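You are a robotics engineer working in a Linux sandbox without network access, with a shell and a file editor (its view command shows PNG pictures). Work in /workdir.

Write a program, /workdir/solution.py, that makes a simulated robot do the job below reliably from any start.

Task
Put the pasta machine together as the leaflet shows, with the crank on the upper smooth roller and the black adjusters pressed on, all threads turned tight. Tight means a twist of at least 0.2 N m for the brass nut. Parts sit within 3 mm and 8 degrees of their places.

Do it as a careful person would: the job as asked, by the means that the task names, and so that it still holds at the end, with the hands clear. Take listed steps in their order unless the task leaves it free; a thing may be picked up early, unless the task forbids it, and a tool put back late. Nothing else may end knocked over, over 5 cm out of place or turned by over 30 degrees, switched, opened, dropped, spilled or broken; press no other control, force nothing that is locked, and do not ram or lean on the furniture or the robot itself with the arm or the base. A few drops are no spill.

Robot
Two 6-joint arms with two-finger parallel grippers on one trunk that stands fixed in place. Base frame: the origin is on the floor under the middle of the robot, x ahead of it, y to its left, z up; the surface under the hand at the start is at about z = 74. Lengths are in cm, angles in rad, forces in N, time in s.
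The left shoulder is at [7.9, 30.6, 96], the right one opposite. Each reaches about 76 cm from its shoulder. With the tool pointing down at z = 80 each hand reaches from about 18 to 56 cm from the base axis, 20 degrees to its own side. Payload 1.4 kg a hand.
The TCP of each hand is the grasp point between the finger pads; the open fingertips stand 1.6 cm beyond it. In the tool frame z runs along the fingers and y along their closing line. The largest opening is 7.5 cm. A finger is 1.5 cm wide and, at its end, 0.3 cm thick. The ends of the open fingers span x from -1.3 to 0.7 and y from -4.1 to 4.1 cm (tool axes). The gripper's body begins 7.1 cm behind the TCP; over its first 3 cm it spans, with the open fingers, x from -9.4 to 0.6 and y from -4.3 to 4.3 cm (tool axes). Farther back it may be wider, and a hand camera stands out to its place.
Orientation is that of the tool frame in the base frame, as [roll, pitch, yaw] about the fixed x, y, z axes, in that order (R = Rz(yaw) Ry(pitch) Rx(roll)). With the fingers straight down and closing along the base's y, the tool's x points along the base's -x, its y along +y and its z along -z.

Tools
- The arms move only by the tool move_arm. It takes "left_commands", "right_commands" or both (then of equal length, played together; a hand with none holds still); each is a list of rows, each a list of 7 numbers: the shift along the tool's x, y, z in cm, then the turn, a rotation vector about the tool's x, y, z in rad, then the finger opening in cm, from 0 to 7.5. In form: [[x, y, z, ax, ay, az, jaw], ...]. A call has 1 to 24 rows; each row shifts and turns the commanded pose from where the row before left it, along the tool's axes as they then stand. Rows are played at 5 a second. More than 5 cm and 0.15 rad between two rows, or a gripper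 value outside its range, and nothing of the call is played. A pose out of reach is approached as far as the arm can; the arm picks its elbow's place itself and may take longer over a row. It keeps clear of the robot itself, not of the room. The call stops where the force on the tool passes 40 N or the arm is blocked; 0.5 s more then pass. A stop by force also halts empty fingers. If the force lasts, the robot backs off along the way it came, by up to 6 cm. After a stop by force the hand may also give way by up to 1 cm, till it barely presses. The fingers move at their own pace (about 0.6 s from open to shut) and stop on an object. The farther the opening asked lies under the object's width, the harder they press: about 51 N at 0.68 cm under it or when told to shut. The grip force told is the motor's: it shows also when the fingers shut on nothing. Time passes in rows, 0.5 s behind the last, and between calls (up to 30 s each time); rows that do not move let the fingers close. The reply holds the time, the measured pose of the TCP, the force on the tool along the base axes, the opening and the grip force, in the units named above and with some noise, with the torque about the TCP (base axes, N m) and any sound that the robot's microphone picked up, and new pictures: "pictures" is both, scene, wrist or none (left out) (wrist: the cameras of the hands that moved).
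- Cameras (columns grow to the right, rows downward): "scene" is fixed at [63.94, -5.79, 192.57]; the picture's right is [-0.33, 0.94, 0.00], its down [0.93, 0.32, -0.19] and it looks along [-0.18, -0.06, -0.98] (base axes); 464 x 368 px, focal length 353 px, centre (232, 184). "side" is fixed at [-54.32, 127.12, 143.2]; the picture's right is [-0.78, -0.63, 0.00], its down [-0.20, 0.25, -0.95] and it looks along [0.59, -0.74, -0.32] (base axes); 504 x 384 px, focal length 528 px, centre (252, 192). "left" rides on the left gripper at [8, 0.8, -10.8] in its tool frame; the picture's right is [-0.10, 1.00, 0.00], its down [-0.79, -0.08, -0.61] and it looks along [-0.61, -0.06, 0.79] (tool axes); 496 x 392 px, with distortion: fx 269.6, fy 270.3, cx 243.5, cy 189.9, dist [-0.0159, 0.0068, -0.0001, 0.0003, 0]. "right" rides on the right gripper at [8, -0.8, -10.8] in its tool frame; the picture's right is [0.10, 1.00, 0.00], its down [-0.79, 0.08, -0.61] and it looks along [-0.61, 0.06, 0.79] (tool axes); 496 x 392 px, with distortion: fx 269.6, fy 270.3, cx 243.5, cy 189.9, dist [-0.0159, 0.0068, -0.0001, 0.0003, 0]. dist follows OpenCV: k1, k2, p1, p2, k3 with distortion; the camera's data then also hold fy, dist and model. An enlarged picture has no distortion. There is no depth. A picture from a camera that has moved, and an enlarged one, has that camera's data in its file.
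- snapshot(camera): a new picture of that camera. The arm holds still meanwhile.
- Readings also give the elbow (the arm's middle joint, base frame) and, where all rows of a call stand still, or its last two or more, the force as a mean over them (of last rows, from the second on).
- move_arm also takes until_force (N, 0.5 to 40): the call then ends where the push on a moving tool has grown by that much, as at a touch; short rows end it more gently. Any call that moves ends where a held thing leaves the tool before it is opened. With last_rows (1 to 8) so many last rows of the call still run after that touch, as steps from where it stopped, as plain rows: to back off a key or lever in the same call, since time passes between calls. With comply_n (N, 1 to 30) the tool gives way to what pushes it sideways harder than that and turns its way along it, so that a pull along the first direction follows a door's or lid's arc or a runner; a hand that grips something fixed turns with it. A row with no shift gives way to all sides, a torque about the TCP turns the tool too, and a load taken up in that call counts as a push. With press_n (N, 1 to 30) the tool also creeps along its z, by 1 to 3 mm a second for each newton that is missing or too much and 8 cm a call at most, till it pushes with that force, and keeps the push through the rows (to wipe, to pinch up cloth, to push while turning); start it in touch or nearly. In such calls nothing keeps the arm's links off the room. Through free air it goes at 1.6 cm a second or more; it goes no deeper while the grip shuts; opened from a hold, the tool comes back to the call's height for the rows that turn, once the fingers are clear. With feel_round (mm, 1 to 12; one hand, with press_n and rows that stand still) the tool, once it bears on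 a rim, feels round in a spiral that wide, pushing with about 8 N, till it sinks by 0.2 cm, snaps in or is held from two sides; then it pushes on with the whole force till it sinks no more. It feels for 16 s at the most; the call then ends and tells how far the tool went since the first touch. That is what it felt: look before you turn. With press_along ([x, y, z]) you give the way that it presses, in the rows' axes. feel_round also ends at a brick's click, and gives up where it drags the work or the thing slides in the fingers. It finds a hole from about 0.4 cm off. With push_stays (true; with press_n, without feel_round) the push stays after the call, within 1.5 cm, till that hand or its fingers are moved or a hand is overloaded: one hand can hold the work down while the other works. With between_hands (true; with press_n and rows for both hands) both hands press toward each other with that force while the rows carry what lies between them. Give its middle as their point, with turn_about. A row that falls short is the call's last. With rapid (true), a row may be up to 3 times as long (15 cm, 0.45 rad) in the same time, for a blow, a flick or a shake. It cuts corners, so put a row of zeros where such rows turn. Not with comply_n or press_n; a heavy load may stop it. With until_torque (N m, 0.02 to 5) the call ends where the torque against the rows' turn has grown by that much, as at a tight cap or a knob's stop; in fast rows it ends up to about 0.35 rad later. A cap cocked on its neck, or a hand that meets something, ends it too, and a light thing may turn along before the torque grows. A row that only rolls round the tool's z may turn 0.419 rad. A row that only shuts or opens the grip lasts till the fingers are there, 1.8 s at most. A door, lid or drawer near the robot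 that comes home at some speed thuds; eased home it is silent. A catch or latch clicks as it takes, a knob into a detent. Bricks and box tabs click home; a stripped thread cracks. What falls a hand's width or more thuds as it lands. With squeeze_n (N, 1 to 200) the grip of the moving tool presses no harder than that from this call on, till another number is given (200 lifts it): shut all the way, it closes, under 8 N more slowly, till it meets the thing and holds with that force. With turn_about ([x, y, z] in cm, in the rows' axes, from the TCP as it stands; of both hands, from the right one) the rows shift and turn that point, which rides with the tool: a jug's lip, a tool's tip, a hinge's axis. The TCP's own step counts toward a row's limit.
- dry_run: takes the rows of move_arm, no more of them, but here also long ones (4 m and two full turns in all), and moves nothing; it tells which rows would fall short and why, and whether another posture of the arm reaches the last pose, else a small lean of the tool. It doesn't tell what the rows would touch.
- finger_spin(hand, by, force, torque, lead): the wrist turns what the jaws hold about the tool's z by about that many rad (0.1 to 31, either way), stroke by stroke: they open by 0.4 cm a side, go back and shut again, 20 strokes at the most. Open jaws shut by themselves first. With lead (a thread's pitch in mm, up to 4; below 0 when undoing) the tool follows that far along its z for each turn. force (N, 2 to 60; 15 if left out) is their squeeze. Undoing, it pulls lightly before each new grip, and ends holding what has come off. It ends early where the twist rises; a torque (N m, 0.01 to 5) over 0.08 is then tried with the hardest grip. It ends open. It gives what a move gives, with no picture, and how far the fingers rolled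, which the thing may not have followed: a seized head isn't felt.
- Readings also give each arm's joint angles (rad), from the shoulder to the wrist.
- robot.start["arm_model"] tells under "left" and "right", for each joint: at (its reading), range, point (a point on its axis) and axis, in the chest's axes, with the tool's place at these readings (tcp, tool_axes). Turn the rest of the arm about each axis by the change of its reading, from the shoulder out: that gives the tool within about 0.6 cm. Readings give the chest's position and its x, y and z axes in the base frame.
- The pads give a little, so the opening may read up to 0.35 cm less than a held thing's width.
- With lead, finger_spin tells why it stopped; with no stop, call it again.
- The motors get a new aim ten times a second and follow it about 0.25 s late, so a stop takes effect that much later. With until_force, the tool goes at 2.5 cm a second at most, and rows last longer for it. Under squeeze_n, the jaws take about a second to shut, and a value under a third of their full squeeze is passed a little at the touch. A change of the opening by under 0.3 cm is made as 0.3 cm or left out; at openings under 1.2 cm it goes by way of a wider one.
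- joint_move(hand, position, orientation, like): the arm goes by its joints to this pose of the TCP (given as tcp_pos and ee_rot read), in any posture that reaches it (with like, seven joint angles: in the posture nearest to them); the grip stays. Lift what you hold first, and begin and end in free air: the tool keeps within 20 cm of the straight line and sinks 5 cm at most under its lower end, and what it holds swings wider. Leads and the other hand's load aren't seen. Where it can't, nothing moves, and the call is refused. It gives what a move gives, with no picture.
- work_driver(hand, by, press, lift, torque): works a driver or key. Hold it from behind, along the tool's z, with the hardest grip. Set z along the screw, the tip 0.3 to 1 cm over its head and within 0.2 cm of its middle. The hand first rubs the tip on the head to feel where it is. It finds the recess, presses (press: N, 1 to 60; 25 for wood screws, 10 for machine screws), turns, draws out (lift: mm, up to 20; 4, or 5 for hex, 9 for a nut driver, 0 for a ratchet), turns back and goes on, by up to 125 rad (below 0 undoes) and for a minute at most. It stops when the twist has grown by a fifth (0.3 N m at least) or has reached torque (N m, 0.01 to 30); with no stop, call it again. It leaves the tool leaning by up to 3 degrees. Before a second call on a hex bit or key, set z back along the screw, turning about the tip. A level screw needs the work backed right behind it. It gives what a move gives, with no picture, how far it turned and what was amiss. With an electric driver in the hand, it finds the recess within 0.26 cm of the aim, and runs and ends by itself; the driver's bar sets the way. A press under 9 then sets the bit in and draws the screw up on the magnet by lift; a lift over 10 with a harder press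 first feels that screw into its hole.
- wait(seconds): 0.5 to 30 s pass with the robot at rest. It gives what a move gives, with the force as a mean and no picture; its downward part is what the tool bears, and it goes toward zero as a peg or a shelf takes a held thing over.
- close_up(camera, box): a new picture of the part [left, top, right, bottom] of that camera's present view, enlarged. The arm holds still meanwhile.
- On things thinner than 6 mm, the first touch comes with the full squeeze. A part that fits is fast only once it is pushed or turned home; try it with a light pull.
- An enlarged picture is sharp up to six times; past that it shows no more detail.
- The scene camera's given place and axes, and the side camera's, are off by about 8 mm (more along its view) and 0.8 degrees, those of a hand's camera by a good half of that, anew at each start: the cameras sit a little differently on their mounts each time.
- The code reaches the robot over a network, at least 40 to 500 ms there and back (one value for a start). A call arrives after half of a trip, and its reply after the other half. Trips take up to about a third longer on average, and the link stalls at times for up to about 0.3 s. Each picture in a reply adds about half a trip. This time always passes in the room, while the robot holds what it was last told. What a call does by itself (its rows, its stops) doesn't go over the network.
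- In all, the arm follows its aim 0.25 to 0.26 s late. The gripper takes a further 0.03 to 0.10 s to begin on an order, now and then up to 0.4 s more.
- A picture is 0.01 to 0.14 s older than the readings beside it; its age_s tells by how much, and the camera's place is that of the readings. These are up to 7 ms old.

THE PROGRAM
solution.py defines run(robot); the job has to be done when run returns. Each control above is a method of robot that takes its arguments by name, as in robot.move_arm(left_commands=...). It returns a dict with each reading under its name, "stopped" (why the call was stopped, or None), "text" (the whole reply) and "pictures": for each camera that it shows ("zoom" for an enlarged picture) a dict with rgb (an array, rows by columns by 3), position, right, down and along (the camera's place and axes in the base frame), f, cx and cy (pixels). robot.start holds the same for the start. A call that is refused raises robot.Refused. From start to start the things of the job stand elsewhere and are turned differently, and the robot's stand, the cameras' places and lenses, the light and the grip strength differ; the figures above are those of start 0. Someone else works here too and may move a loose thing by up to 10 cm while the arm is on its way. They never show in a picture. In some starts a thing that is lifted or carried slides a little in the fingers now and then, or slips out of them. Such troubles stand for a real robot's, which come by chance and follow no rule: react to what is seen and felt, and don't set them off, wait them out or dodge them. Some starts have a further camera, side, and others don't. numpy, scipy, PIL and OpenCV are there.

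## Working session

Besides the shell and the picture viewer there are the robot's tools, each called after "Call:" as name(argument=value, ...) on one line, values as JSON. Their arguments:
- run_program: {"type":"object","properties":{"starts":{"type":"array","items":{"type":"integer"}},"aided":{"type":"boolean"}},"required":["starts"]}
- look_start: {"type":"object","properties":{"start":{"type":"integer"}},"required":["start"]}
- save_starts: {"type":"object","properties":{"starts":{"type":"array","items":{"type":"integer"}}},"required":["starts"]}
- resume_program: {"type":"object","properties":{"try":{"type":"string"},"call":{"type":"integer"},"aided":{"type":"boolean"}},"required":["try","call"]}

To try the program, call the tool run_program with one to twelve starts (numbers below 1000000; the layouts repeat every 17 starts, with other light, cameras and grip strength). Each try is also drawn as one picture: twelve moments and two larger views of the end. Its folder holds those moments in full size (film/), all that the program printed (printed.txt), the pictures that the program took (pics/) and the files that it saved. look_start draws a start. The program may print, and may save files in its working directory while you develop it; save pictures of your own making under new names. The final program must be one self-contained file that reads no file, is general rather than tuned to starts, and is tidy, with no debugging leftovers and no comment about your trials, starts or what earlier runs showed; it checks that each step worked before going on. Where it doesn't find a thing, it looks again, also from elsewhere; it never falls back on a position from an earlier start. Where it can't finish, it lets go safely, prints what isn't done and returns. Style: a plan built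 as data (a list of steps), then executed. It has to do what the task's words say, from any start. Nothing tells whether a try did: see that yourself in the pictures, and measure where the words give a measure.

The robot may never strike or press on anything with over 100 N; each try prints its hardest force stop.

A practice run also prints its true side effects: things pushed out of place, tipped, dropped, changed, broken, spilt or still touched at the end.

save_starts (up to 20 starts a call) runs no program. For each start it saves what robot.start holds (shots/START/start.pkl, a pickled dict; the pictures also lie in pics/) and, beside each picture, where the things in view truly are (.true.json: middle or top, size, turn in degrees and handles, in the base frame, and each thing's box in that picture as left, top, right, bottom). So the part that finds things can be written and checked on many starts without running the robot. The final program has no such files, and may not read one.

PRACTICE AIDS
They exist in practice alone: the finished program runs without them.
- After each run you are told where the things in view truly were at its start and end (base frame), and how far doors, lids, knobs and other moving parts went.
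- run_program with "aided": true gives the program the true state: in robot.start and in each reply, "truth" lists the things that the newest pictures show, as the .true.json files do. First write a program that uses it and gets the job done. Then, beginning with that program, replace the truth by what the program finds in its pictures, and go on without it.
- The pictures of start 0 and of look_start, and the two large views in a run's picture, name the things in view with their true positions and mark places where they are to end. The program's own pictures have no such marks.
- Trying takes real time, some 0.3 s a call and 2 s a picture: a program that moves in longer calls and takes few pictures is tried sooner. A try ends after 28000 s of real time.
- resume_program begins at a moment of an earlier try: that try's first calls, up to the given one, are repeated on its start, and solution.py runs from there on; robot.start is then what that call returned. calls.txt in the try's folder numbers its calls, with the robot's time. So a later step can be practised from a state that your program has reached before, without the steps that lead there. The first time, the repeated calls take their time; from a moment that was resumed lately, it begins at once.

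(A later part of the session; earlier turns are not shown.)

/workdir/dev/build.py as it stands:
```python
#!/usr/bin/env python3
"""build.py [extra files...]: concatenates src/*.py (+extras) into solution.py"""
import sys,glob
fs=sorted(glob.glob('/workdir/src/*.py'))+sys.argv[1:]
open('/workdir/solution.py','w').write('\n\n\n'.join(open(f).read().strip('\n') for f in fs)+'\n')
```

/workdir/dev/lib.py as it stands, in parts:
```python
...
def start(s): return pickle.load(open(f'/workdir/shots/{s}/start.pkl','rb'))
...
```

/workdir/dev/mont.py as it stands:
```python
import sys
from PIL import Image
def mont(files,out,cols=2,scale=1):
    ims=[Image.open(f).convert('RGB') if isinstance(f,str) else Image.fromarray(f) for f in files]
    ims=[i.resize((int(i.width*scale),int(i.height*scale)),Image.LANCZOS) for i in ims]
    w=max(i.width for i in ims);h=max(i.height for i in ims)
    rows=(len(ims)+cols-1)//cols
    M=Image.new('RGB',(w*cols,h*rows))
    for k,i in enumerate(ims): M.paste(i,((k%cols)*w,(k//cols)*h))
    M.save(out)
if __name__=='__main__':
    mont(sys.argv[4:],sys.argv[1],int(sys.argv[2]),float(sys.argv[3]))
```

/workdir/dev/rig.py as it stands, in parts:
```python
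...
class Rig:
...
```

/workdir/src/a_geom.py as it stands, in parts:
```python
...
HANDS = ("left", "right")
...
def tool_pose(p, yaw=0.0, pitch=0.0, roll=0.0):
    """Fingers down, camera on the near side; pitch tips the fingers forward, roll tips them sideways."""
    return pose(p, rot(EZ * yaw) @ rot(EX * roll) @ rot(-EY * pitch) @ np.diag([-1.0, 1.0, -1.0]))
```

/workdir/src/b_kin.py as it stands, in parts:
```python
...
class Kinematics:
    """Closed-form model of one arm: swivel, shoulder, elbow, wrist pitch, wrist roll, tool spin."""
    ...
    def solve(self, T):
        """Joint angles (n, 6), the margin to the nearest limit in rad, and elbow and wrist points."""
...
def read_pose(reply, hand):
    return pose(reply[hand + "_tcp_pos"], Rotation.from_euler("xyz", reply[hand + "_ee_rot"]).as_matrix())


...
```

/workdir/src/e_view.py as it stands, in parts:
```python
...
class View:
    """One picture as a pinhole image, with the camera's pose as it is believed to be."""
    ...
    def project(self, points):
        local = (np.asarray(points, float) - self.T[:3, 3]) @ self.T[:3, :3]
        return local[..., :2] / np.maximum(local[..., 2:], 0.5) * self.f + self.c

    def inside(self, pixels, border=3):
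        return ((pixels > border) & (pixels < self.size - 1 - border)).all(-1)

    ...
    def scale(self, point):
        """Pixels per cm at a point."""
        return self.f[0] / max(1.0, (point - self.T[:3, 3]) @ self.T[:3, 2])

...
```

View /tmp/a.png

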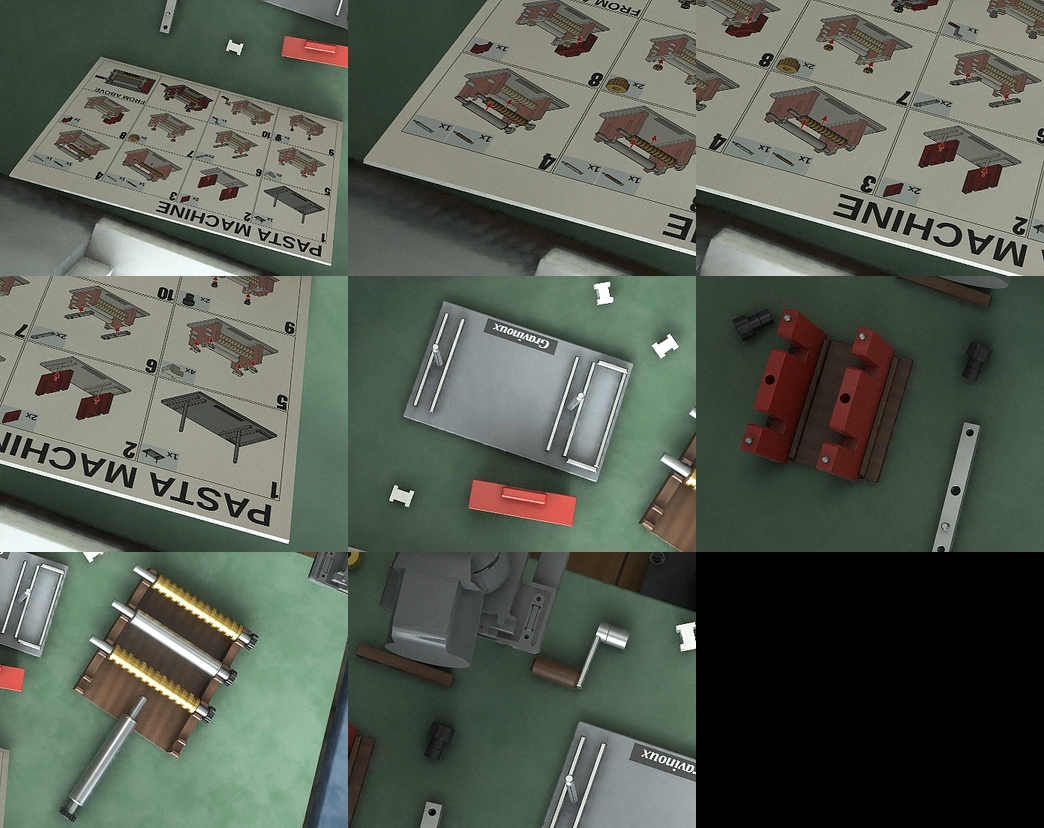

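```bash
cd /workdir/dev; cat > /tmp/f.py <<'E'
from lib import *
S=start(2)
K={h:Kinematics(S,h) for h in HANDS}
print(K['right'].limits.T, K['left'].limits.T)
print({k:v for k,v in S['pictures']['right'].items() if k!='rgb'})
print([k for k in S])
np.set_printoptions(precision=1)
L=pickle.load(open('/workdir/runs/010_start2/log.pkl','rb'))
prev=None
for h,T,r in L[:28]:
    if h!='right': continue
    qc=K[h].solve(T)[0][0]; q=K[h].solve(read_pose(r,h))[0][0]
    if prev is not None: print('dc',(qc-prev[0])[:3]*1e3,'dq',(q-prev[1])*1e3,'lead',(qc-q)*1e3)
    prev=qc,q
print(L[3][2]['text'])
E
python3 - < /tmp/f.py
```

```text
[[-2.583 -1.536  0.035 -1.536  0.035 -2.059]
 [ 3.019  2.059  3.054  1.536  3.107  2.059]] [[-2.583 -1.536  0.035 -1.536  0.035 -2.059]
 [ 3.019  2.059  3.054  1.536  3.107  2.059]]
{'position': array([ 21.06, -27.76, 113.35]), 'right': array([-0.107,  0.994,  0.009]), 'down': array([0.78 , 0.079, 0.621]), 'along': array([ 0.617,  0.073, -0.784]), 'f': 269.6, 'cx': 243.5, 'cy': 189.9, 'fy': 270.3, 'dist': array([-0.016,  0.007, -0.   ,  0.   ,  0.   ]), 'model': 'radial', 'age_s': 0.109}
['stopped', 'text', 'time', 'left_tcp_pos', 'left_ee_rot', 'left_wrist_force', 'left_moment', 'left_grip_width', 'left_finger_force', 'left_joint angles', 'left_elbow', 'right_tcp_pos', 'right_ee_rot', 'right_wrist_force', 'right_moment', 'right_grip_width', 'right_finger_force', 'right_joint angles', 'right_elbow', 'chest position', 'chest axes', 'pictures', 'arm_model']
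dc [  0.   -6.7 249.4] dq [   1.5    3.7  197.5 -223.5    0.7  -12.8] lead [  1.3  22.9   8.7 -14.4 -11.3 -17.4]
dc [20.  0.  0.] dq [16.3  0.1  0.7 -0.7 -0.1 -0.7] lead [  5.   22.8   8.  -13.6 -11.2 -16.7]
dc [ 4. -0.  0.] dq [ 3.  -1.   2.4 -1.5  0.4  2. ] lead [  6.   23.8   5.6 -12.2 -11.6 -18.7]
dc [-12.   0.   0.] dq [-4.5  1.3 -1.3  1.3 -2.1 -6.5] lead [ -1.4  22.5   6.9 -13.4  -9.5 -12.2]
dc [-4.  0.  0.] dq [-1.3  1.1 -1.   0.7  1.3  0.7] lead [ -4.2  21.4   7.9 -14.2 -10.8 -12.9]
dc [-4.  0.  0.] dq [-0.7 -0.2  1.2 -1.   0.1  0.3] lead [ -7.5  21.6   6.7 -13.2 -10.8 -13.2]
dc [-4.  0.  0.] dq [-2.9 -1.3  2.2 -1.8 -0.3 -0.9] lead [ -8.5  23.    4.6 -11.4 -10.5 -12.3]
dc [-4.  0.  0.] dq [-2.7  1.6 -1.5  1.8  0.2 -0.7] lead [ -9.9  21.4   6.  -13.2 -10.7 -11.6]
dc [-4.  0.  0.] dq [-5.2  0.2 -0.8  0.5 -0.  -0.2] lead [ -8.7  21.1   6.8 -13.8 -10.6 -11.4]
dc [8. 0. 0.] dq [ 1.7  0.6  0.6 -1.3  0.3  1.7] lead [ -2.4  20.5   6.2 -12.5 -11.  -13.1]
dc [8. 0. 0.] dq [ 4.2 -0.4  1.  -0.6 -0.1 -0.8] lead [  1.4  20.9   5.1 -11.9 -10.8 -12.3]
dc [4. 0. 0.] dq [ 0.5  0.1 -0.1  0.   0.1  0.5] lead [  4.9  20.8   5.3 -11.9 -10.9 -12.8]
dc [4. 0. 0.] dq [ 2.3 -0.4  0.7 -0.3  0.1  0.3] lead [  6.6  21.3   4.6 -11.7 -11.  -13.1]
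dc [ 0. 50. -0.] dq [-0.2 48.5 -2.1  1.4 -2.3 -1.3] lead [  6.8  22.8   6.6 -13.1  -8.6 -11.8]
dc [ 0. 10.  0.] dq [ 0.7  2.7  2.4 -1.2  0.7  0.6] lead [  6.1  30.1   4.2 -11.9  -9.3 -12.4]
dc [  0. -25.   0.] dq [ 0.1 -0.2 -1.2  1.5 -0.3 -1.9] lead [  6.    5.3   5.4 -13.4  -9.  -10.5]
dc [  0. -15.  -0.] dq [ 0.8  0.2 -1.1  0.6  2.1  0.8] lead [  5.2  -9.9   6.6 -14.  -11.1 -11.3]
dc [ 0. -8.  0.] dq [-0.8 -1.4  1.3 -1.7 -2.4 -0.7] lead [  6.  -16.6   5.2 -12.3  -8.8 -10.6]
dc [ 0. -8.  0.] dq [ 0.  -0.2 -0.9  1.1  0.   0. ] lead [  6.  -24.4   6.1 -13.4  -8.8 -10.6]
dc [ 0. -8. -0.] dq [ 1.1 -1.1  0.6 -0.8  2.   1.1] lead [  4.9 -31.3   5.5 -12.6 -10.7 -11.7]
dc [ 0. 25.  0.] dq [ 0.3  0.6  1.1 -0.7  0.2  0.3] lead [  4.6  -6.9   4.5 -11.9 -10.9 -11.9]
dc [ 0. 15. -0.] dq [-0.6  0.1  1.  -0.8 -2.1 -0.6] lead [  5.2   8.    3.5 -11.1  -8.9 -11.3]
dc [0. 8. 0.] dq [ 0.4  2.2 -2.3  2.1  0.3  0.4] lead [  4.8  13.8   5.8 -13.2  -9.2 -11.7]
dc [ 0.  8. -0.] dq [-0.2  0.9 -0.3 -0.6 -0.2 -1.2] lead [  5.   20.9   6.1 -12.7  -9.  -10.5]
dc [-497.8 -446.3  514.2] dq [-491.1 -401.9  507.6   21.9   10.7  182.6] lead [ -1.6 -23.4  12.7  18.    7.3  21. ]
dc [ 312.9  318.6 -393.6] dq [  307.4   274.1  -364.2   -62.   -297.2 -1172.7] lead [  3.9  21.  -16.6  23.2 -19.7 -42.6]
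time: 8.1
left_tcp_pos: [24.83, 39.86, 99.9]
left_ee_rot: [3.134, 0.007, -3.134]
left_wrist_force: [-0.9, 0.0, -2.1]
left_moment: [0.0, -0.03, 0.0]
left_grip_width: 7.51
left_finger_force: 0.0
left_joint angles: [-0.4, -0.08, 0.0, 1.826, 1.388, 1.574, -0.393]
left_elbow: [5.9, 29.9, 122.31]
right_tcp_pos: [42.72, -7.55, 91.14]
right_ee_rot: [-3.131, 0.19, -2.445]
right_wrist_force: [0.5, 0.4, 1.7]
right_moment: [-0.01, 0.0, -0.05]
right_grip_width: 7.51
right_finger_force: 0.2
right_joint angles: [0.557, 0.634, 0.0, 1.244, 1.073, 1.555, -0.136]
right_elbow: [20.99, -20.68, 117.33]
right joints allow a turn about the tool's z of: [2.269, -1.92]
chest position: [-0.0, -0.01, 96.0]
chest axes: [[1.0, 0.0, 0.0], [0.0, 1.0, 0.0], [0.0, 0.0, 1.0]]
```

```bash
cd /workdir; cat > /tmp/x.py <<'E'
def run(robot):
    g=Rig(robot); t0=time.time()
    rows={h:g.rows(h,tool_pose((23,s*37,101),s*0.35),n=8,hold=2) for h,s in zip(HANDS,(1,-1))}
    r=robot.move_arm(left_commands=rows['left'],right_commands=rows['right'],pictures='scene')
    pic=r['pictures']['scene']; v=View(pic)
    zoom=11/v.scale(np.array([50,0,74.])); W,H=v.size
    w,h=int(W/zoom),int(H/zoom)
    P=v.project(np.array([(x,y,74) for x in np.linspace(19,84,20) for y in np.linspace(-66,62,40)])); P=P[v.inside(P,0)]
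    lo,hi=P.min(0),P.max(0); out=[]
    for y0 in np.linspace(lo[1],hi[1]-h,math.ceil((hi[1]-lo[1])/(h-2))):
        row=P[(P[:,1]>=y0-4)&(P[:,1]<=y0+h+4)]; a,b=row[:,0].min(),row[:,0].max()
        for x0 in np.linspace(a,max(a,b-w),math.ceil((b-a)/(w-2))):
            x0=min(x0,W-w); box=[int(x0),int(y0),int(x0)+w,int(y0)+h]
            z=robot.close_up(camera='scene',box=box)['pictures']['zoom']; out.append((box,z))
    print(zoom,len(out),time.time()-t0,{k:x for k,x in z.items() if k!='rgb'},box,z['rgb'].shape,repr(robot.start['pictures']['left']['right'].tolist()))
    pickle.dump((pic,out),open('tiles.pkl','wb'))
E
python3 dev/build.py dev/rig.py /tmp/x.py
```

```text
(no output)
```

Call:
run_program(starts=[17,18,19,20,21,22,23,24,25])

```text
start 17: the program ran to its end; ended at 9 s after 15 calls; force stops 0; side effects: none; picture: runs/011_start17/film.png
truly, at the start (base frame, cm): machine base middle [49.6, -5.1, 80.6], turned -90.0 degrees; smooth roller middle [48.0, 25.2, 76.6], turned -105.0 degrees; ribbed roller middle [54.3, 23.5, 76.6], turned -105.0 degrees; smooth roller middle [67.7, 20.7, 75.5], turned 164.0 degrees; ribbed roller middle [41.8, 26.8, 76.6], turned -105.0 degrees; slide block middle [38.8, 10.0, 75.0], turned 142.0 degrees; slide block middle [30.7, -9.9, 75.0], turned -149.0 degrees; side frame middle [56.8, -37.5, 79.9], turned -85.0 degrees; top bar middle [40.2, -54.4, 75.1], turned -85.0 degrees; slide block middle [35.0, 0.9, 75.0], turned 29.0 degrees; slide block middle [66.0, -14.1, 75.0], turned 90.0 degrees; side frame middle [57.4, -44.5, 79.9], turned -85.0 degrees; top bar middle [61.0, -27.0, 75.1], turned -83.0 degrees; gear guard middle [62.2, -0.8, 79.4], turned 9.0 degrees; crank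 handle middle [35.6, -19.5, 75.0], turned -92.0 degrees; brass nut middle [36.1, -27.3, 74.9], turned 113.0 degrees
truly, at the end (base frame, cm): machine base middle [49.6, -5.1, 80.6], turned -90.0 degrees; smooth roller middle [48.0, 25.2, 76.6], turned -105.0 degrees; ribbed roller middle [54.3, 23.5, 76.6], turned -105.0 degrees; smooth roller middle [67.7, 20.7, 75.5], turned 164.0 degrees; ribbed roller middle [41.8, 26.8, 76.6], turned -105.0 degrees; slide block middle [38.8, 10.0, 75.0], turned 142.0 degrees; slide block middle [30.7, -9.9, 75.0], turned -149.0 degrees; side frame middle [56.8, -37.5, 79.9], turned -85.0 degrees; top bar middle [40.2, -54.4, 75.1], turned -85.0 degrees; slide block middle [35.0, 0.9, 75.0], turned 29.0 degrees; slide block middle [66.0, -14.1, 75.0], turned 90.0 degrees; side frame middle [57.4, -44.5, 79.9], turned -85.0 degrees; top bar middle [61.0, -27.0, 75.1], turned -83.0 degrees; gear guard middle [62.2, -0.8, 79.4], turned 9.0 degrees; crank handle middle [35.6, -19.5, 75.0], turned -92.0 degrees; brass nut middle [36.1, -27.3, 74.9], turned 113.0 degrees

start 18: the program ran to its end; ended at 6 s after 11 calls; force stops 0; side effects: none; picture: runs/011_start18/film.png
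truly, at the start (base frame, cm): machine base middle [59.0, 14.0, 80.6], turned -81.0 degrees; smooth roller middle [39.7, 46.3, 76.6], turned -103.0 degrees; ribbed roller middle [46.1, 44.9, 76.6], turned -103.0 degrees; smooth roller middle [59.0, 50.1, 75.5], turned 36.0 degrees; ribbed roller middle [33.4, 47.7, 76.6], turned -103.0 degrees; slide block middle [44.7, 12.1, 75.0], turned -59.0 degrees; slide block middle [40.6, 20.9, 75.0], turned -87.0 degrees; side frame middle [54.7, -14.0, 79.9], turned -90.0 degrees; top bar middle [34.2, -12.9, 76.3], turned -110.0 degrees; slide block middle [30.7, 14.4, 75.0], turned 76.0 degrees; slide block middle [45.5, -6.3, 75.0], turned 95.0 degrees; side frame middle [54.7, -21.0, 79.9], turned -90.0 degrees; top bar middle [65.7, -6.5, 75.1], turned -80.0 degrees; gear guard middle [65.7, 33.8, 79.4], turned -101.0 degrees; crank handle middle [41.7, 3.8, 75.0], turned -78.0 degrees; brass nut middle [61.6, -28.5, 74.9], turned -106.0 degrees
truly, at the end (base frame, cm): machine base middle [59.0, 14.0, 80.6], turned -81.0 degrees; smooth roller middle [39.7, 46.3, 76.6], turned -103.0 degrees; ribbed roller middle [46.1, 44.9, 76.6], turned -103.0 degrees; smooth roller middle [59.0, 50.1, 75.5], turned 36.0 degrees; ribbed roller middle [33.4, 47.7, 76.6], turned -103.0 degrees; slide block middle [44.7, 12.1, 75.0], turned -59.0 degrees; slide block middle [40.6, 20.9, 75.0], turned -87.0 degrees; side frame middle [54.7, -14.0, 79.9], turned -90.0 degrees; top bar middle [34.2, -12.9, 76.3], turned -110.0 degrees; slide block middle [30.7, 14.4, 75.0], turned 76.0 degrees; slide block middle [45.5, -6.3, 75.0], turned 95.0 degrees; side frame middle [54.7, -21.0, 79.9], turned -90.0 degrees; top bar middle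 [65.7, -6.5, 75.1], turned -80.0 degrees; gear guard middle [65.7, 33.8, 79.4], turned -101.0 degrees; crank handle middle [41.7, 3.8, 75.0], turned -78.0 degrees; brass nut middle [61.6, -28.5, 74.9], turned -106.0 degrees

start 19: the program ran to its end; ended at 3 s after 10 calls; force stops 0; side effects: none; picture: runs/011_start19/film.png
truly, at the start (base frame, cm): machine base middle [45.5, 2.8, 80.6], turned -90.0 degrees; smooth roller middle [35.2, 31.5, 76.6], turned -90.0 degrees; ribbed roller middle [41.7, 31.5, 76.6], turned -90.0 degrees; smooth roller middle [48.2, 31.5, 76.6], turned -90.0 degrees; ribbed roller middle [28.7, 31.5, 76.6], turned -90.0 degrees; slide block middle [33.7, 13.7, 75.0], turned -24.0 degrees; slide block middle [27.6, 16.7, 75.0], turned 135.0 degrees; side frame middle [58.3, -24.1, 79.9], turned -115.0 degrees; top bar middle [29.6, -15.5, 75.1], turned -116.0 degrees; slide block middle [32.9, 7.6, 75.0], turned 166.0 degrees; slide block middle [41.1, -12.7, 75.0], turned -22.0 degrees; side frame middle [55.3, -30.5, 79.9], turned -115.0 degrees; top bar middle [38.1, -38.4, 75.1], turned -19.0 degrees; gear guard middle [58.0, 26.8, 79.4], turned -10.0 degrees; crank handle middle [29.5, -2.8, 75.0], turned -91.0 degrees; brass nut middle [58.1, 4.0, 74.9], turned 162.0 degrees
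truly, at the end (base frame, cm): machine base middle [45.5, 2.8, 80.6], turned -90.0 degrees; smooth roller middle [35.2, 31.5, 76.6], turned -90.0 degrees; ribbed roller middle [41.7, 31.5, 76.6], turned -90.0 degrees; smooth roller middle [48.2, 31.5, 76.6], turned -90.0 degrees; ribbed roller middle [28.7, 31.5, 76.6], turned -90.0 degrees; slide block middle [33.7, 13.7, 75.0], turned -24.0 degrees; slide block middle [27.6, 16.7, 75.0], turned 135.0 degrees; side frame middle [58.3, -24.1, 79.9], turned -115.0 degrees; top bar middle [29.6, -15.5, 75.1], turned -116.0 degrees; slide block middle [32.9, 7.6, 75.0], turned 166.0 degrees; slide block middle [41.1, -12.7, 75.0], turned -22.0 degrees; side frame middle [55.3, -30.5, 79.9], turned -115.0 degrees; top bar middle [38.1, -38.4, 75.1], turned -19.0 degrees; gear guard middle [58.0, 26.8, 79.4], turned -10.0 degrees; crank handle middle [29.5, -2.8, 75.0], turned -91.0 degrees; brass nut middle [58.1, 4.0, 74.9], turned 162.0 degrees

start 20: the program ran to its end; ended at 4 s after 13 calls; force stops 0; side effects: none; picture: runs/011_start20/film.png
truly, at the start (base frame, cm): machine base middle [57.3, 5.9, 80.6], turned -92.0 degrees; smooth roller middle [44.0, 38.6, 76.6], turned -85.0 degrees; ribbed roller middle [50.5, 39.1, 76.6], turned -85.0 degrees; smooth roller middle [63.4, 46.7, 75.5], turned 43.0 degrees; ribbed roller middle [37.5, 38.0, 76.6], turned -85.0 degrees; slide block middle [40.6, 24.5, 75.0], turned -6.0 degrees; slide block middle [45.8, 10.5, 75.0], turned -22.0 degrees; side frame middle [60.2, -20.1, 79.9], turned -93.0 degrees; top bar middle [43.3, -20.8, 76.3], turned -88.0 degrees; slide block middle [44.4, -9.0, 75.0], turned 2.0 degrees; slide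 block middle [44.4, 19.4, 75.0], turned -94.0 degrees; side frame middle [59.9, -27.0, 79.9], turned -93.0 degrees; top bar middle [41.9, -26.8, 76.3], turned -103.0 degrees; gear guard middle [66.6, 26.5, 79.4], turned 119.0 degrees; crank handle middle [40.8, 1.5, 75.0], turned -90.0 degrees; brass nut middle [56.2, -12.5, 74.9], turned -134.0 degrees
truly, at the end (base frame, cm): machine base middle [57.3, 5.9, 80.6], turned -92.0 degrees; smooth roller middle [44.0, 38.6, 76.6], turned -85.0 degrees; ribbed roller middle [50.5, 39.1, 76.6], turned -85.0 degrees; smooth roller middle [63.4, 46.7, 75.5], turned 43.0 degrees; ribbed roller middle [37.5, 38.0, 76.6], turned -85.0 degrees; slide block middle [40.6, 24.5, 75.0], turned -6.0 degrees; slide block middle [45.8, 10.5, 75.0], turned -22.0 degrees; side frame middle [60.2, -20.1, 79.9], turned -93.0 degrees; top bar middle [43.3, -20.8, 76.3], turned -88.0 degrees; slide block middle [44.4, -9.0, 75.0], turned 2.0 degrees; slide block middle [44.4, 19.4, 75.0], turned -94.0 degrees; side frame middle [59.9, -27.0, 79.9], turned -93.0 degrees; top bar middle [41.9, -26.8, 76.3], turned -103.0 degrees; gear guard middle [66.6, 26.5, 79.4], turned 119.0 degrees; crank handle middle [40.8, 1.5, 75.0], turned -90.0 degrees; brass nut middle [56.2, -12.5, 74.9], turned -134.0 degrees

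start 21: the program ran to its end; ended at 8 s after 11 calls; force stops 0; side effects: none; picture: runs/011_start21/film.png
truly, at the start (base frame, cm): machine base middle [45.9, 8.5, 80.6], turned -90.0 degrees; smooth roller middle [38.0, 37.9, 76.6], turned -94.0 degrees; ribbed roller middle [63.4, 20.7, 75.3], turned -91.0 degrees; smooth roller middle [54.6, 40.0, 75.5], turned -113.0 degrees; ribbed roller middle [31.6, 38.3, 76.6], turned -94.0 degrees; slide block middle [45.7, 25.0, 75.0], turned -81.0 degrees; slide block middle [34.6, 16.6, 75.0], turned 17.0 degrees; side frame middle [61.1, -19.9, 79.9], turned -94.0 degrees; top bar middle [38.3, -37.2, 75.1], turned 103.0 degrees; slide block middle [25.4, 17.3, 75.0], turned 92.0 degrees; slide block middle [56.9, 19.3, 75.0], turned 120.0 degrees; side frame middle [60.6, -26.9, 79.9], turned -94.0 degrees; top bar middle [24.4, -30.5, 75.1], turned 2.0 degrees; gear guard middle [60.5, -3.7, 79.4], turned -130.0 degrees; crank handle middle [31.4, 6.2, 75.0], turned -107.0 degrees; brass nut middle [46.0, -14.6, 74.9], turned -11.0 degrees
truly, at the end (base frame, cm): machine base middle [45.9, 8.5, 80.6], turned -90.0 degrees; smooth roller middle [38.0, 37.9, 76.6], turned -94.0 degrees; ribbed roller middle [63.4, 20.7, 75.3], turned -91.0 degrees; smooth roller middle [54.6, 40.0, 75.5], turned -113.0 degrees; ribbed roller middle [31.6, 38.3, 76.6], turned -94.0 degrees; slide block middle [45.7, 25.0, 75.0], turned -81.0 degrees; slide block middle [34.6, 16.6, 75.0], turned 17.0 degrees; side frame middle [61.1, -19.9, 79.9], turned -94.0 degrees; top bar middle [38.3, -37.2, 75.1], turned 103.0 degrees; slide block middle [25.4, 17.3, 75.0], turned 92.0 degrees; slide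 block middle [56.9, 19.3, 75.0], turned 120.0 degrees; side frame middle [60.6, -26.9, 79.9], turned -94.0 degrees; top bar middle [24.4, -30.5, 75.1], turned 2.0 degrees; gear guard middle [60.5, -3.7, 79.4], turned -130.0 degrees; crank handle middle [31.4, 6.2, 75.0], turned -107.0 degrees; brass nut middle [46.0, -14.6, 74.9], turned -11.0 degrees

start 22: the program ran to its end; ended at 4 s after 9 calls; force stops 0; side effects: none; picture: runs/011_start22/film.png
truly, at the start (base frame, cm): machine base middle [51.3, -1.9, 80.6], turned -90.0 degrees; smooth roller middle [39.1, 23.7, 76.6], turned -94.0 degrees; ribbed roller middle [45.6, 23.3, 76.6], turned -94.0 degrees; smooth roller middle [56.6, 30.7, 75.3], turned 98.0 degrees; ribbed roller middle [32.6, 24.1, 76.6], turned -94.0 degrees; slide block middle [33.7, -17.5, 75.0], turned -127.0 degrees; slide block middle [53.1, -18.8, 75.0], turned 60.0 degrees; side frame middle [57.5, -27.8, 79.9], turned -80.0 degrees; top bar middle [40.4, -24.4, 76.3], turned 61.0 degrees; slide block middle [59.8, 14.3, 75.0], turned -68.0 degrees; slide block middle [65.5, 7.9, 75.0], turned -143.0 degrees; side frame middle [58.7, -34.7, 79.9], turned -80.0 degrees; top bar middle [37.9, -30.8, 76.3], turned -124.0 degrees; gear guard middle [63.5, -3.4, 79.4], turned 166.0 degrees; crank handle middle [37.2, -9.9, 75.0], turned -83.0 degrees; brass nut middle [39.5, 5.9, 74.9], turned -13.0 degrees
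truly, at the end (base frame, cm): machine base middle [51.3, -1.9, 80.6], turned -90.0 degrees; smooth roller middle [39.1, 23.7, 76.6], turned -94.0 degrees; ribbed roller middle [45.6, 23.3, 76.6], turned -94.0 degrees; smooth roller middle [56.6, 30.7, 75.3], turned 98.0 degrees; ribbed roller middle [32.6, 24.1, 76.6], turned -94.0 degrees; slide block middle [33.7, -17.5, 75.0], turned -127.0 degrees; slide block middle [53.1, -18.8, 75.0], turned 60.0 degrees; side frame middle [57.5, -27.8, 79.9], turned -80.0 degrees; top bar middle [40.4, -24.4, 76.3], turned 61.0 degrees; slide block middle [59.8, 14.3, 75.0], turned -68.0 degrees; slide block middle [65.5, 7.9, 75.0], turned -143.0 degrees; side frame middle [58.7, -34.7, 79.9], turned -80.0 degrees; top bar middle [37.9, -30.8, 76.3], turned -124.0 degrees; gear guard middle [63.5, -3.4, 79.4], turned 166.0 degrees; crank handle middle [37.2, -9.9, 75.0], turned -83.0 degrees; brass nut middle [39.5, 5.9, 74.9], turned -13.0 degrees

start 23: the program ran to its end; ended at 10 s after 13 calls; force stops 0; side effects: none; picture: runs/011_start23/film.png
truly, at the start (base frame, cm): machine base middle [51.9, 10.6, 80.6], turned -89.0 degrees; smooth roller middle [37.7, 39.0, 76.6], turned -92.0 degrees; ribbed roller middle [44.2, 38.8, 76.6], turned -92.0 degrees; smooth roller middle [50.7, 38.6, 76.6], turned -92.0 degrees; ribbed roller middle [31.2, 39.2, 76.6], turned -92.0 degrees; slide block middle [34.8, 16.2, 75.0], turned 72.0 degrees; slide block middle [39.8, 12.7, 75.0], turned 12.0 degrees; side frame middle [60.0, -15.5, 79.9], turned -71.0 degrees; top bar middle [59.8, -11.2, 75.1], turned -67.0 degrees; slide block middle [62.8, 35.2, 75.0], turned -25.0 degrees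; slide block middle [33.9, 8.6, 75.0], turned 105.0 degrees; side frame middle [62.3, -22.1, 79.9], turned -71.0 degrees; top bar middle [52.5, -36.4, 75.1], turned -175.0 degrees; gear guard middle [65.9, 6.8, 79.4], turned 29.0 degrees; crank handle middle [37.2, -6.6, 75.0], turned -87.0 degrees; brass nut middle [47.5, -24.4, 74.9], turned 162.0 degrees
truly, at the end (base frame, cm): machine base middle [51.9, 10.6, 80.6], turned -89.0 degrees; smooth roller middle [37.7, 39.0, 76.6], turned -92.0 degrees; ribbed roller middle [44.2, 38.8, 76.6], turned -92.0 degrees; smooth roller middle [50.7, 38.6, 76.6], turned -92.0 degrees; ribbed roller middle [31.2, 39.2, 76.6], turned -92.0 degrees; slide block middle [34.8, 16.2, 75.0], turned 72.0 degrees; slide block middle [39.8, 12.7, 75.0], turned 12.0 degrees; side frame middle [60.0, -15.5, 79.9], turned -71.0 degrees; top bar middle [59.8, -11.2, 75.1], turned -67.0 degrees; slide block middle [62.8, 35.2, 75.0], turned -25.0 degrees; slide block middle [33.9, 8.6, 75.0], turned 105.0 degrees; side frame middle [62.3, -22.1, 79.9], turned -71.0 degrees; top bar middle [52.5, -36.4, 75.1], turned -175.0 degrees; gear guard middle [65.9, 6.8, 79.4], turned 29.0 degrees; crank handle middle [37.2, -6.6, 75.0], turned -87.0 degrees; brass nut middle [47.5, -24.4, 74.9], turned 162.0 degrees

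start 24: the program ran to its end; ended at 3 s after 10 calls; force stops 0; side effects: none; picture: runs/011_start24/film.png
truly, at the start (base frame, cm): machine base middle [51.4, -0.6, 80.6], turned -91.0 degrees; smooth roller middle [39.2, 27.6, 76.6], turned -85.0 degrees; ribbed roller middle [62.8, 29.9, 75.3], turned 67.0 degrees; smooth roller middle [52.1, 28.7, 76.6], turned -85.0 degrees; ribbed roller middle [32.7, 27.1, 76.6], turned -85.0 degrees; slide block middle [37.8, 13.6, 75.0], turned 168.0 degrees; slide block middle [62.1, -13.2, 75.0], turned 137.0 degrees; side frame middle [54.7, -26.5, 79.9], turned -85.0 degrees; top bar middle [36.3, -29.3, 76.3], turned -102.0 degrees; slide block middle [63.1, -19.2, 75.0], turned -84.0 degrees; slide block middle [65.8, 7.1, 75.0], turned 147.0 degrees; side frame middle [55.3, -33.5, 79.9], turned -85.0 degrees; top bar middle [28.9, -38.3, 75.1], turned 24.0 degrees; gear guard middle [68.4, -0.7, 79.4], turned 59.0 degrees; crank handle middle [36.4, 1.4, 75.0], turned -84.0 degrees; brass nut middle [36.5, -12.7, 74.9], turned 16.0 degrees
truly, at the end (base frame, cm): machine base middle [51.4, -0.6, 80.6], turned -91.0 degrees; smooth roller middle [39.2, 27.6, 76.6], turned -85.0 degrees; ribbed roller middle [62.8, 29.9, 75.3], turned 67.0 degrees; smooth roller middle [52.1, 28.7, 76.6], turned -85.0 degrees; ribbed roller middle [32.7, 27.1, 76.6], turned -85.0 degrees; slide block middle [37.8, 13.6, 75.0], turned 168.0 degrees; slide block middle [62.1, -13.2, 75.0], turned 137.0 degrees; side frame middle [54.7, -26.5, 79.9], turned -85.0 degrees; top bar middle [36.3, -29.3, 76.3], turned -102.0 degrees; slide block middle [63.1, -19.2, 75.0], turned -84.0 degrees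; slide block middle [65.8, 7.1, 75.0], turned 147.0 degrees; side frame middle [55.3, -33.5, 79.9], turned -85.0 degrees; top bar middle [28.9, -38.3, 75.1], turned 24.0 degrees; gear guard middle [68.4, -0.7, 79.4], turned 59.0 degrees; crank handle middle [36.4, 1.4, 75.0], turned -84.0 degrees; brass nut middle [36.5, -12.7, 74.9], turned 16.0 degrees

start 25: the program ran to its end; ended at 5 s after 9 calls; force stops 0; side effects: none; picture: runs/011_start25/film.png
truly, at the start (base frame, cm): machine base middle [45.5, 7.8, 80.6], turned -90.0 degrees; smooth roller middle [34.8, 37.3, 76.6], turned -90.0 degrees; ribbed roller middle [41.3, 37.3, 76.6], turned -90.0 degrees; smooth roller middle [54.6, 39.8, 75.3], turned 100.0 degrees; ribbed roller middle [28.3, 37.3, 76.6], turned -90.0 degrees; slide block middle [29.7, -1.3, 75.0], turned 21.0 degrees; slide block middle [24.1, 24.8, 75.0], turned 1.0 degrees; side frame middle [57.2, -17.9, 79.9], turned -77.0 degrees; top bar middle [31.1, -12.8, 76.3], turned -89.0 degrees; slide block middle [54.1, 23.0, 75.0], turned 11.0 degrees; slide block middle [45.3, -10.7, 75.0], turned 152.0 degrees; side frame middle [58.8, -24.7, 79.9], turned -77.0 degrees; top bar middle [31.1, -18.8, 76.3], turned -89.0 degrees; gear guard middle [60.7, 6.8, 79.4], turned 23.0 degrees; crank handle middle [28.1, 14.2, 75.0], turned -86.0 degrees; brass nut middle [37.9, -28.2, 74.9], turned 164.0 degrees
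truly, at the end (base frame, cm): machine base middle [45.5, 7.8, 80.6], turned -90.0 degrees; smooth roller middle [34.8, 37.3, 76.6], turned -90.0 degrees; ribbed roller middle [41.3, 37.3, 76.6], turned -90.0 degrees; smooth roller middle [54.6, 39.8, 75.3], turned 100.0 degrees; ribbed roller middle [28.3, 37.3, 76.6], turned -90.0 degrees; slide block middle [29.7, -1.3, 75.0], turned 21.0 degrees; slide block middle [24.1, 24.8, 75.0], turned 1.0 degrees; side frame middle [57.2, -17.9, 79.9], turned -77.0 degrees; top bar middle [31.1, -12.8, 76.3], turned -89.0 degrees; slide block middle [54.1, 23.0, 75.0], turned 11.0 degrees; slide block middle [45.3, -10.7, 75.0], turned 152.0 degrees; side frame middle [58.8, -24.7, 79.9], turned -77.0 degrees; top bar middle [31.1, -18.8, 76.3], turned -89.0 degrees; gear guard middle [60.7, 6.8, 79.4], turned 23.0 degrees; crank handle middle [28.1, 14.2, 75.0], turned -86.0 degrees; brass nut middle [37.9, -28.2, 74.9], turned 164.0 degrees
```

```bash
cd /workdir; cat runs/01[1-9]*/log.txt | cut -c1-420 | head -3; for d in runs/01[1-9]*; do stat -c '%n %y' $d/tiles.pkl; done
```

```text
3.4239115839847334 14 10.14941954612732 {'position': array([  9.73,  -3.2 , 223.8 ]), 'right': array([-0.34, -0.94,  0.  ]), 'down': array([-0.91,  0.33, -0.24]), 'along': array([ 0.22, -0.08, -0.97]), 'f': 1703.2, 'cx': 220.0, 'cy': -213.0, 'age_s': 0.044} [168, 246, 303, 353] (368, 464, 3) [0.0827, 0.9965, 0.0073]
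3.416617315612599 10 7.425760507583618 {'position': array([ 10.37,  -4.19, 190.21]), 'right': array([ 0.3 , -0.95,  0.  ]), 'down': array([-0.91, -0.29, -0.29]), 'along': array([ 0.28,  0.09, -0.96]), 'f': 1355.8, 'cx': -326.5, 'cy': -178.6, 'age_s': 0.111} [327, 236, 462, 343] (368, 464, 3) [0.084, 0.9964, 0.0049]
2.7263777042054 9 4.332773208618164 {'position': array([ 62.53, -13.17, 180.7 ]), 'right': array([0.37, 0.93, 0.  ]), 'down': array([ 0.9 , -0.35, -0.26]), 'along': array([-0.25,  0.1 , -0.96]), 'f': 1181.3, 'cx': -163.8, 'cy': -129.9, 'age_s': 0.086} [292, 232, 462, 366] (368, 464, 3) [0.1073, 0.9941, -0.0166]
runs/011_start17/tiles.pkl 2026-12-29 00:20:21.723780324 +0000
runs/011_start18/tiles.pkl 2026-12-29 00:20:18.763780216 +0000
runs/011_start19/tiles.pkl 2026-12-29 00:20:30.144290897 +0000
runs/011_start20/tiles.pkl 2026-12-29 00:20:17.787780180 +0000
runs/011_start21/tiles.pkl 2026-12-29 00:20:03.963779675 +0000
runs/011_start22/tiles.pkl 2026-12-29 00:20:02.087779606 +0000
runs/011_start23/tiles.pkl 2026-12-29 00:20:05.555779733 +0000
runs/011_start24/tiles.pkl 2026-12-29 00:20:15.791780107 +0000
runs/011_start25/tiles.pkl 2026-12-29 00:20:03.049991522 +0000
```

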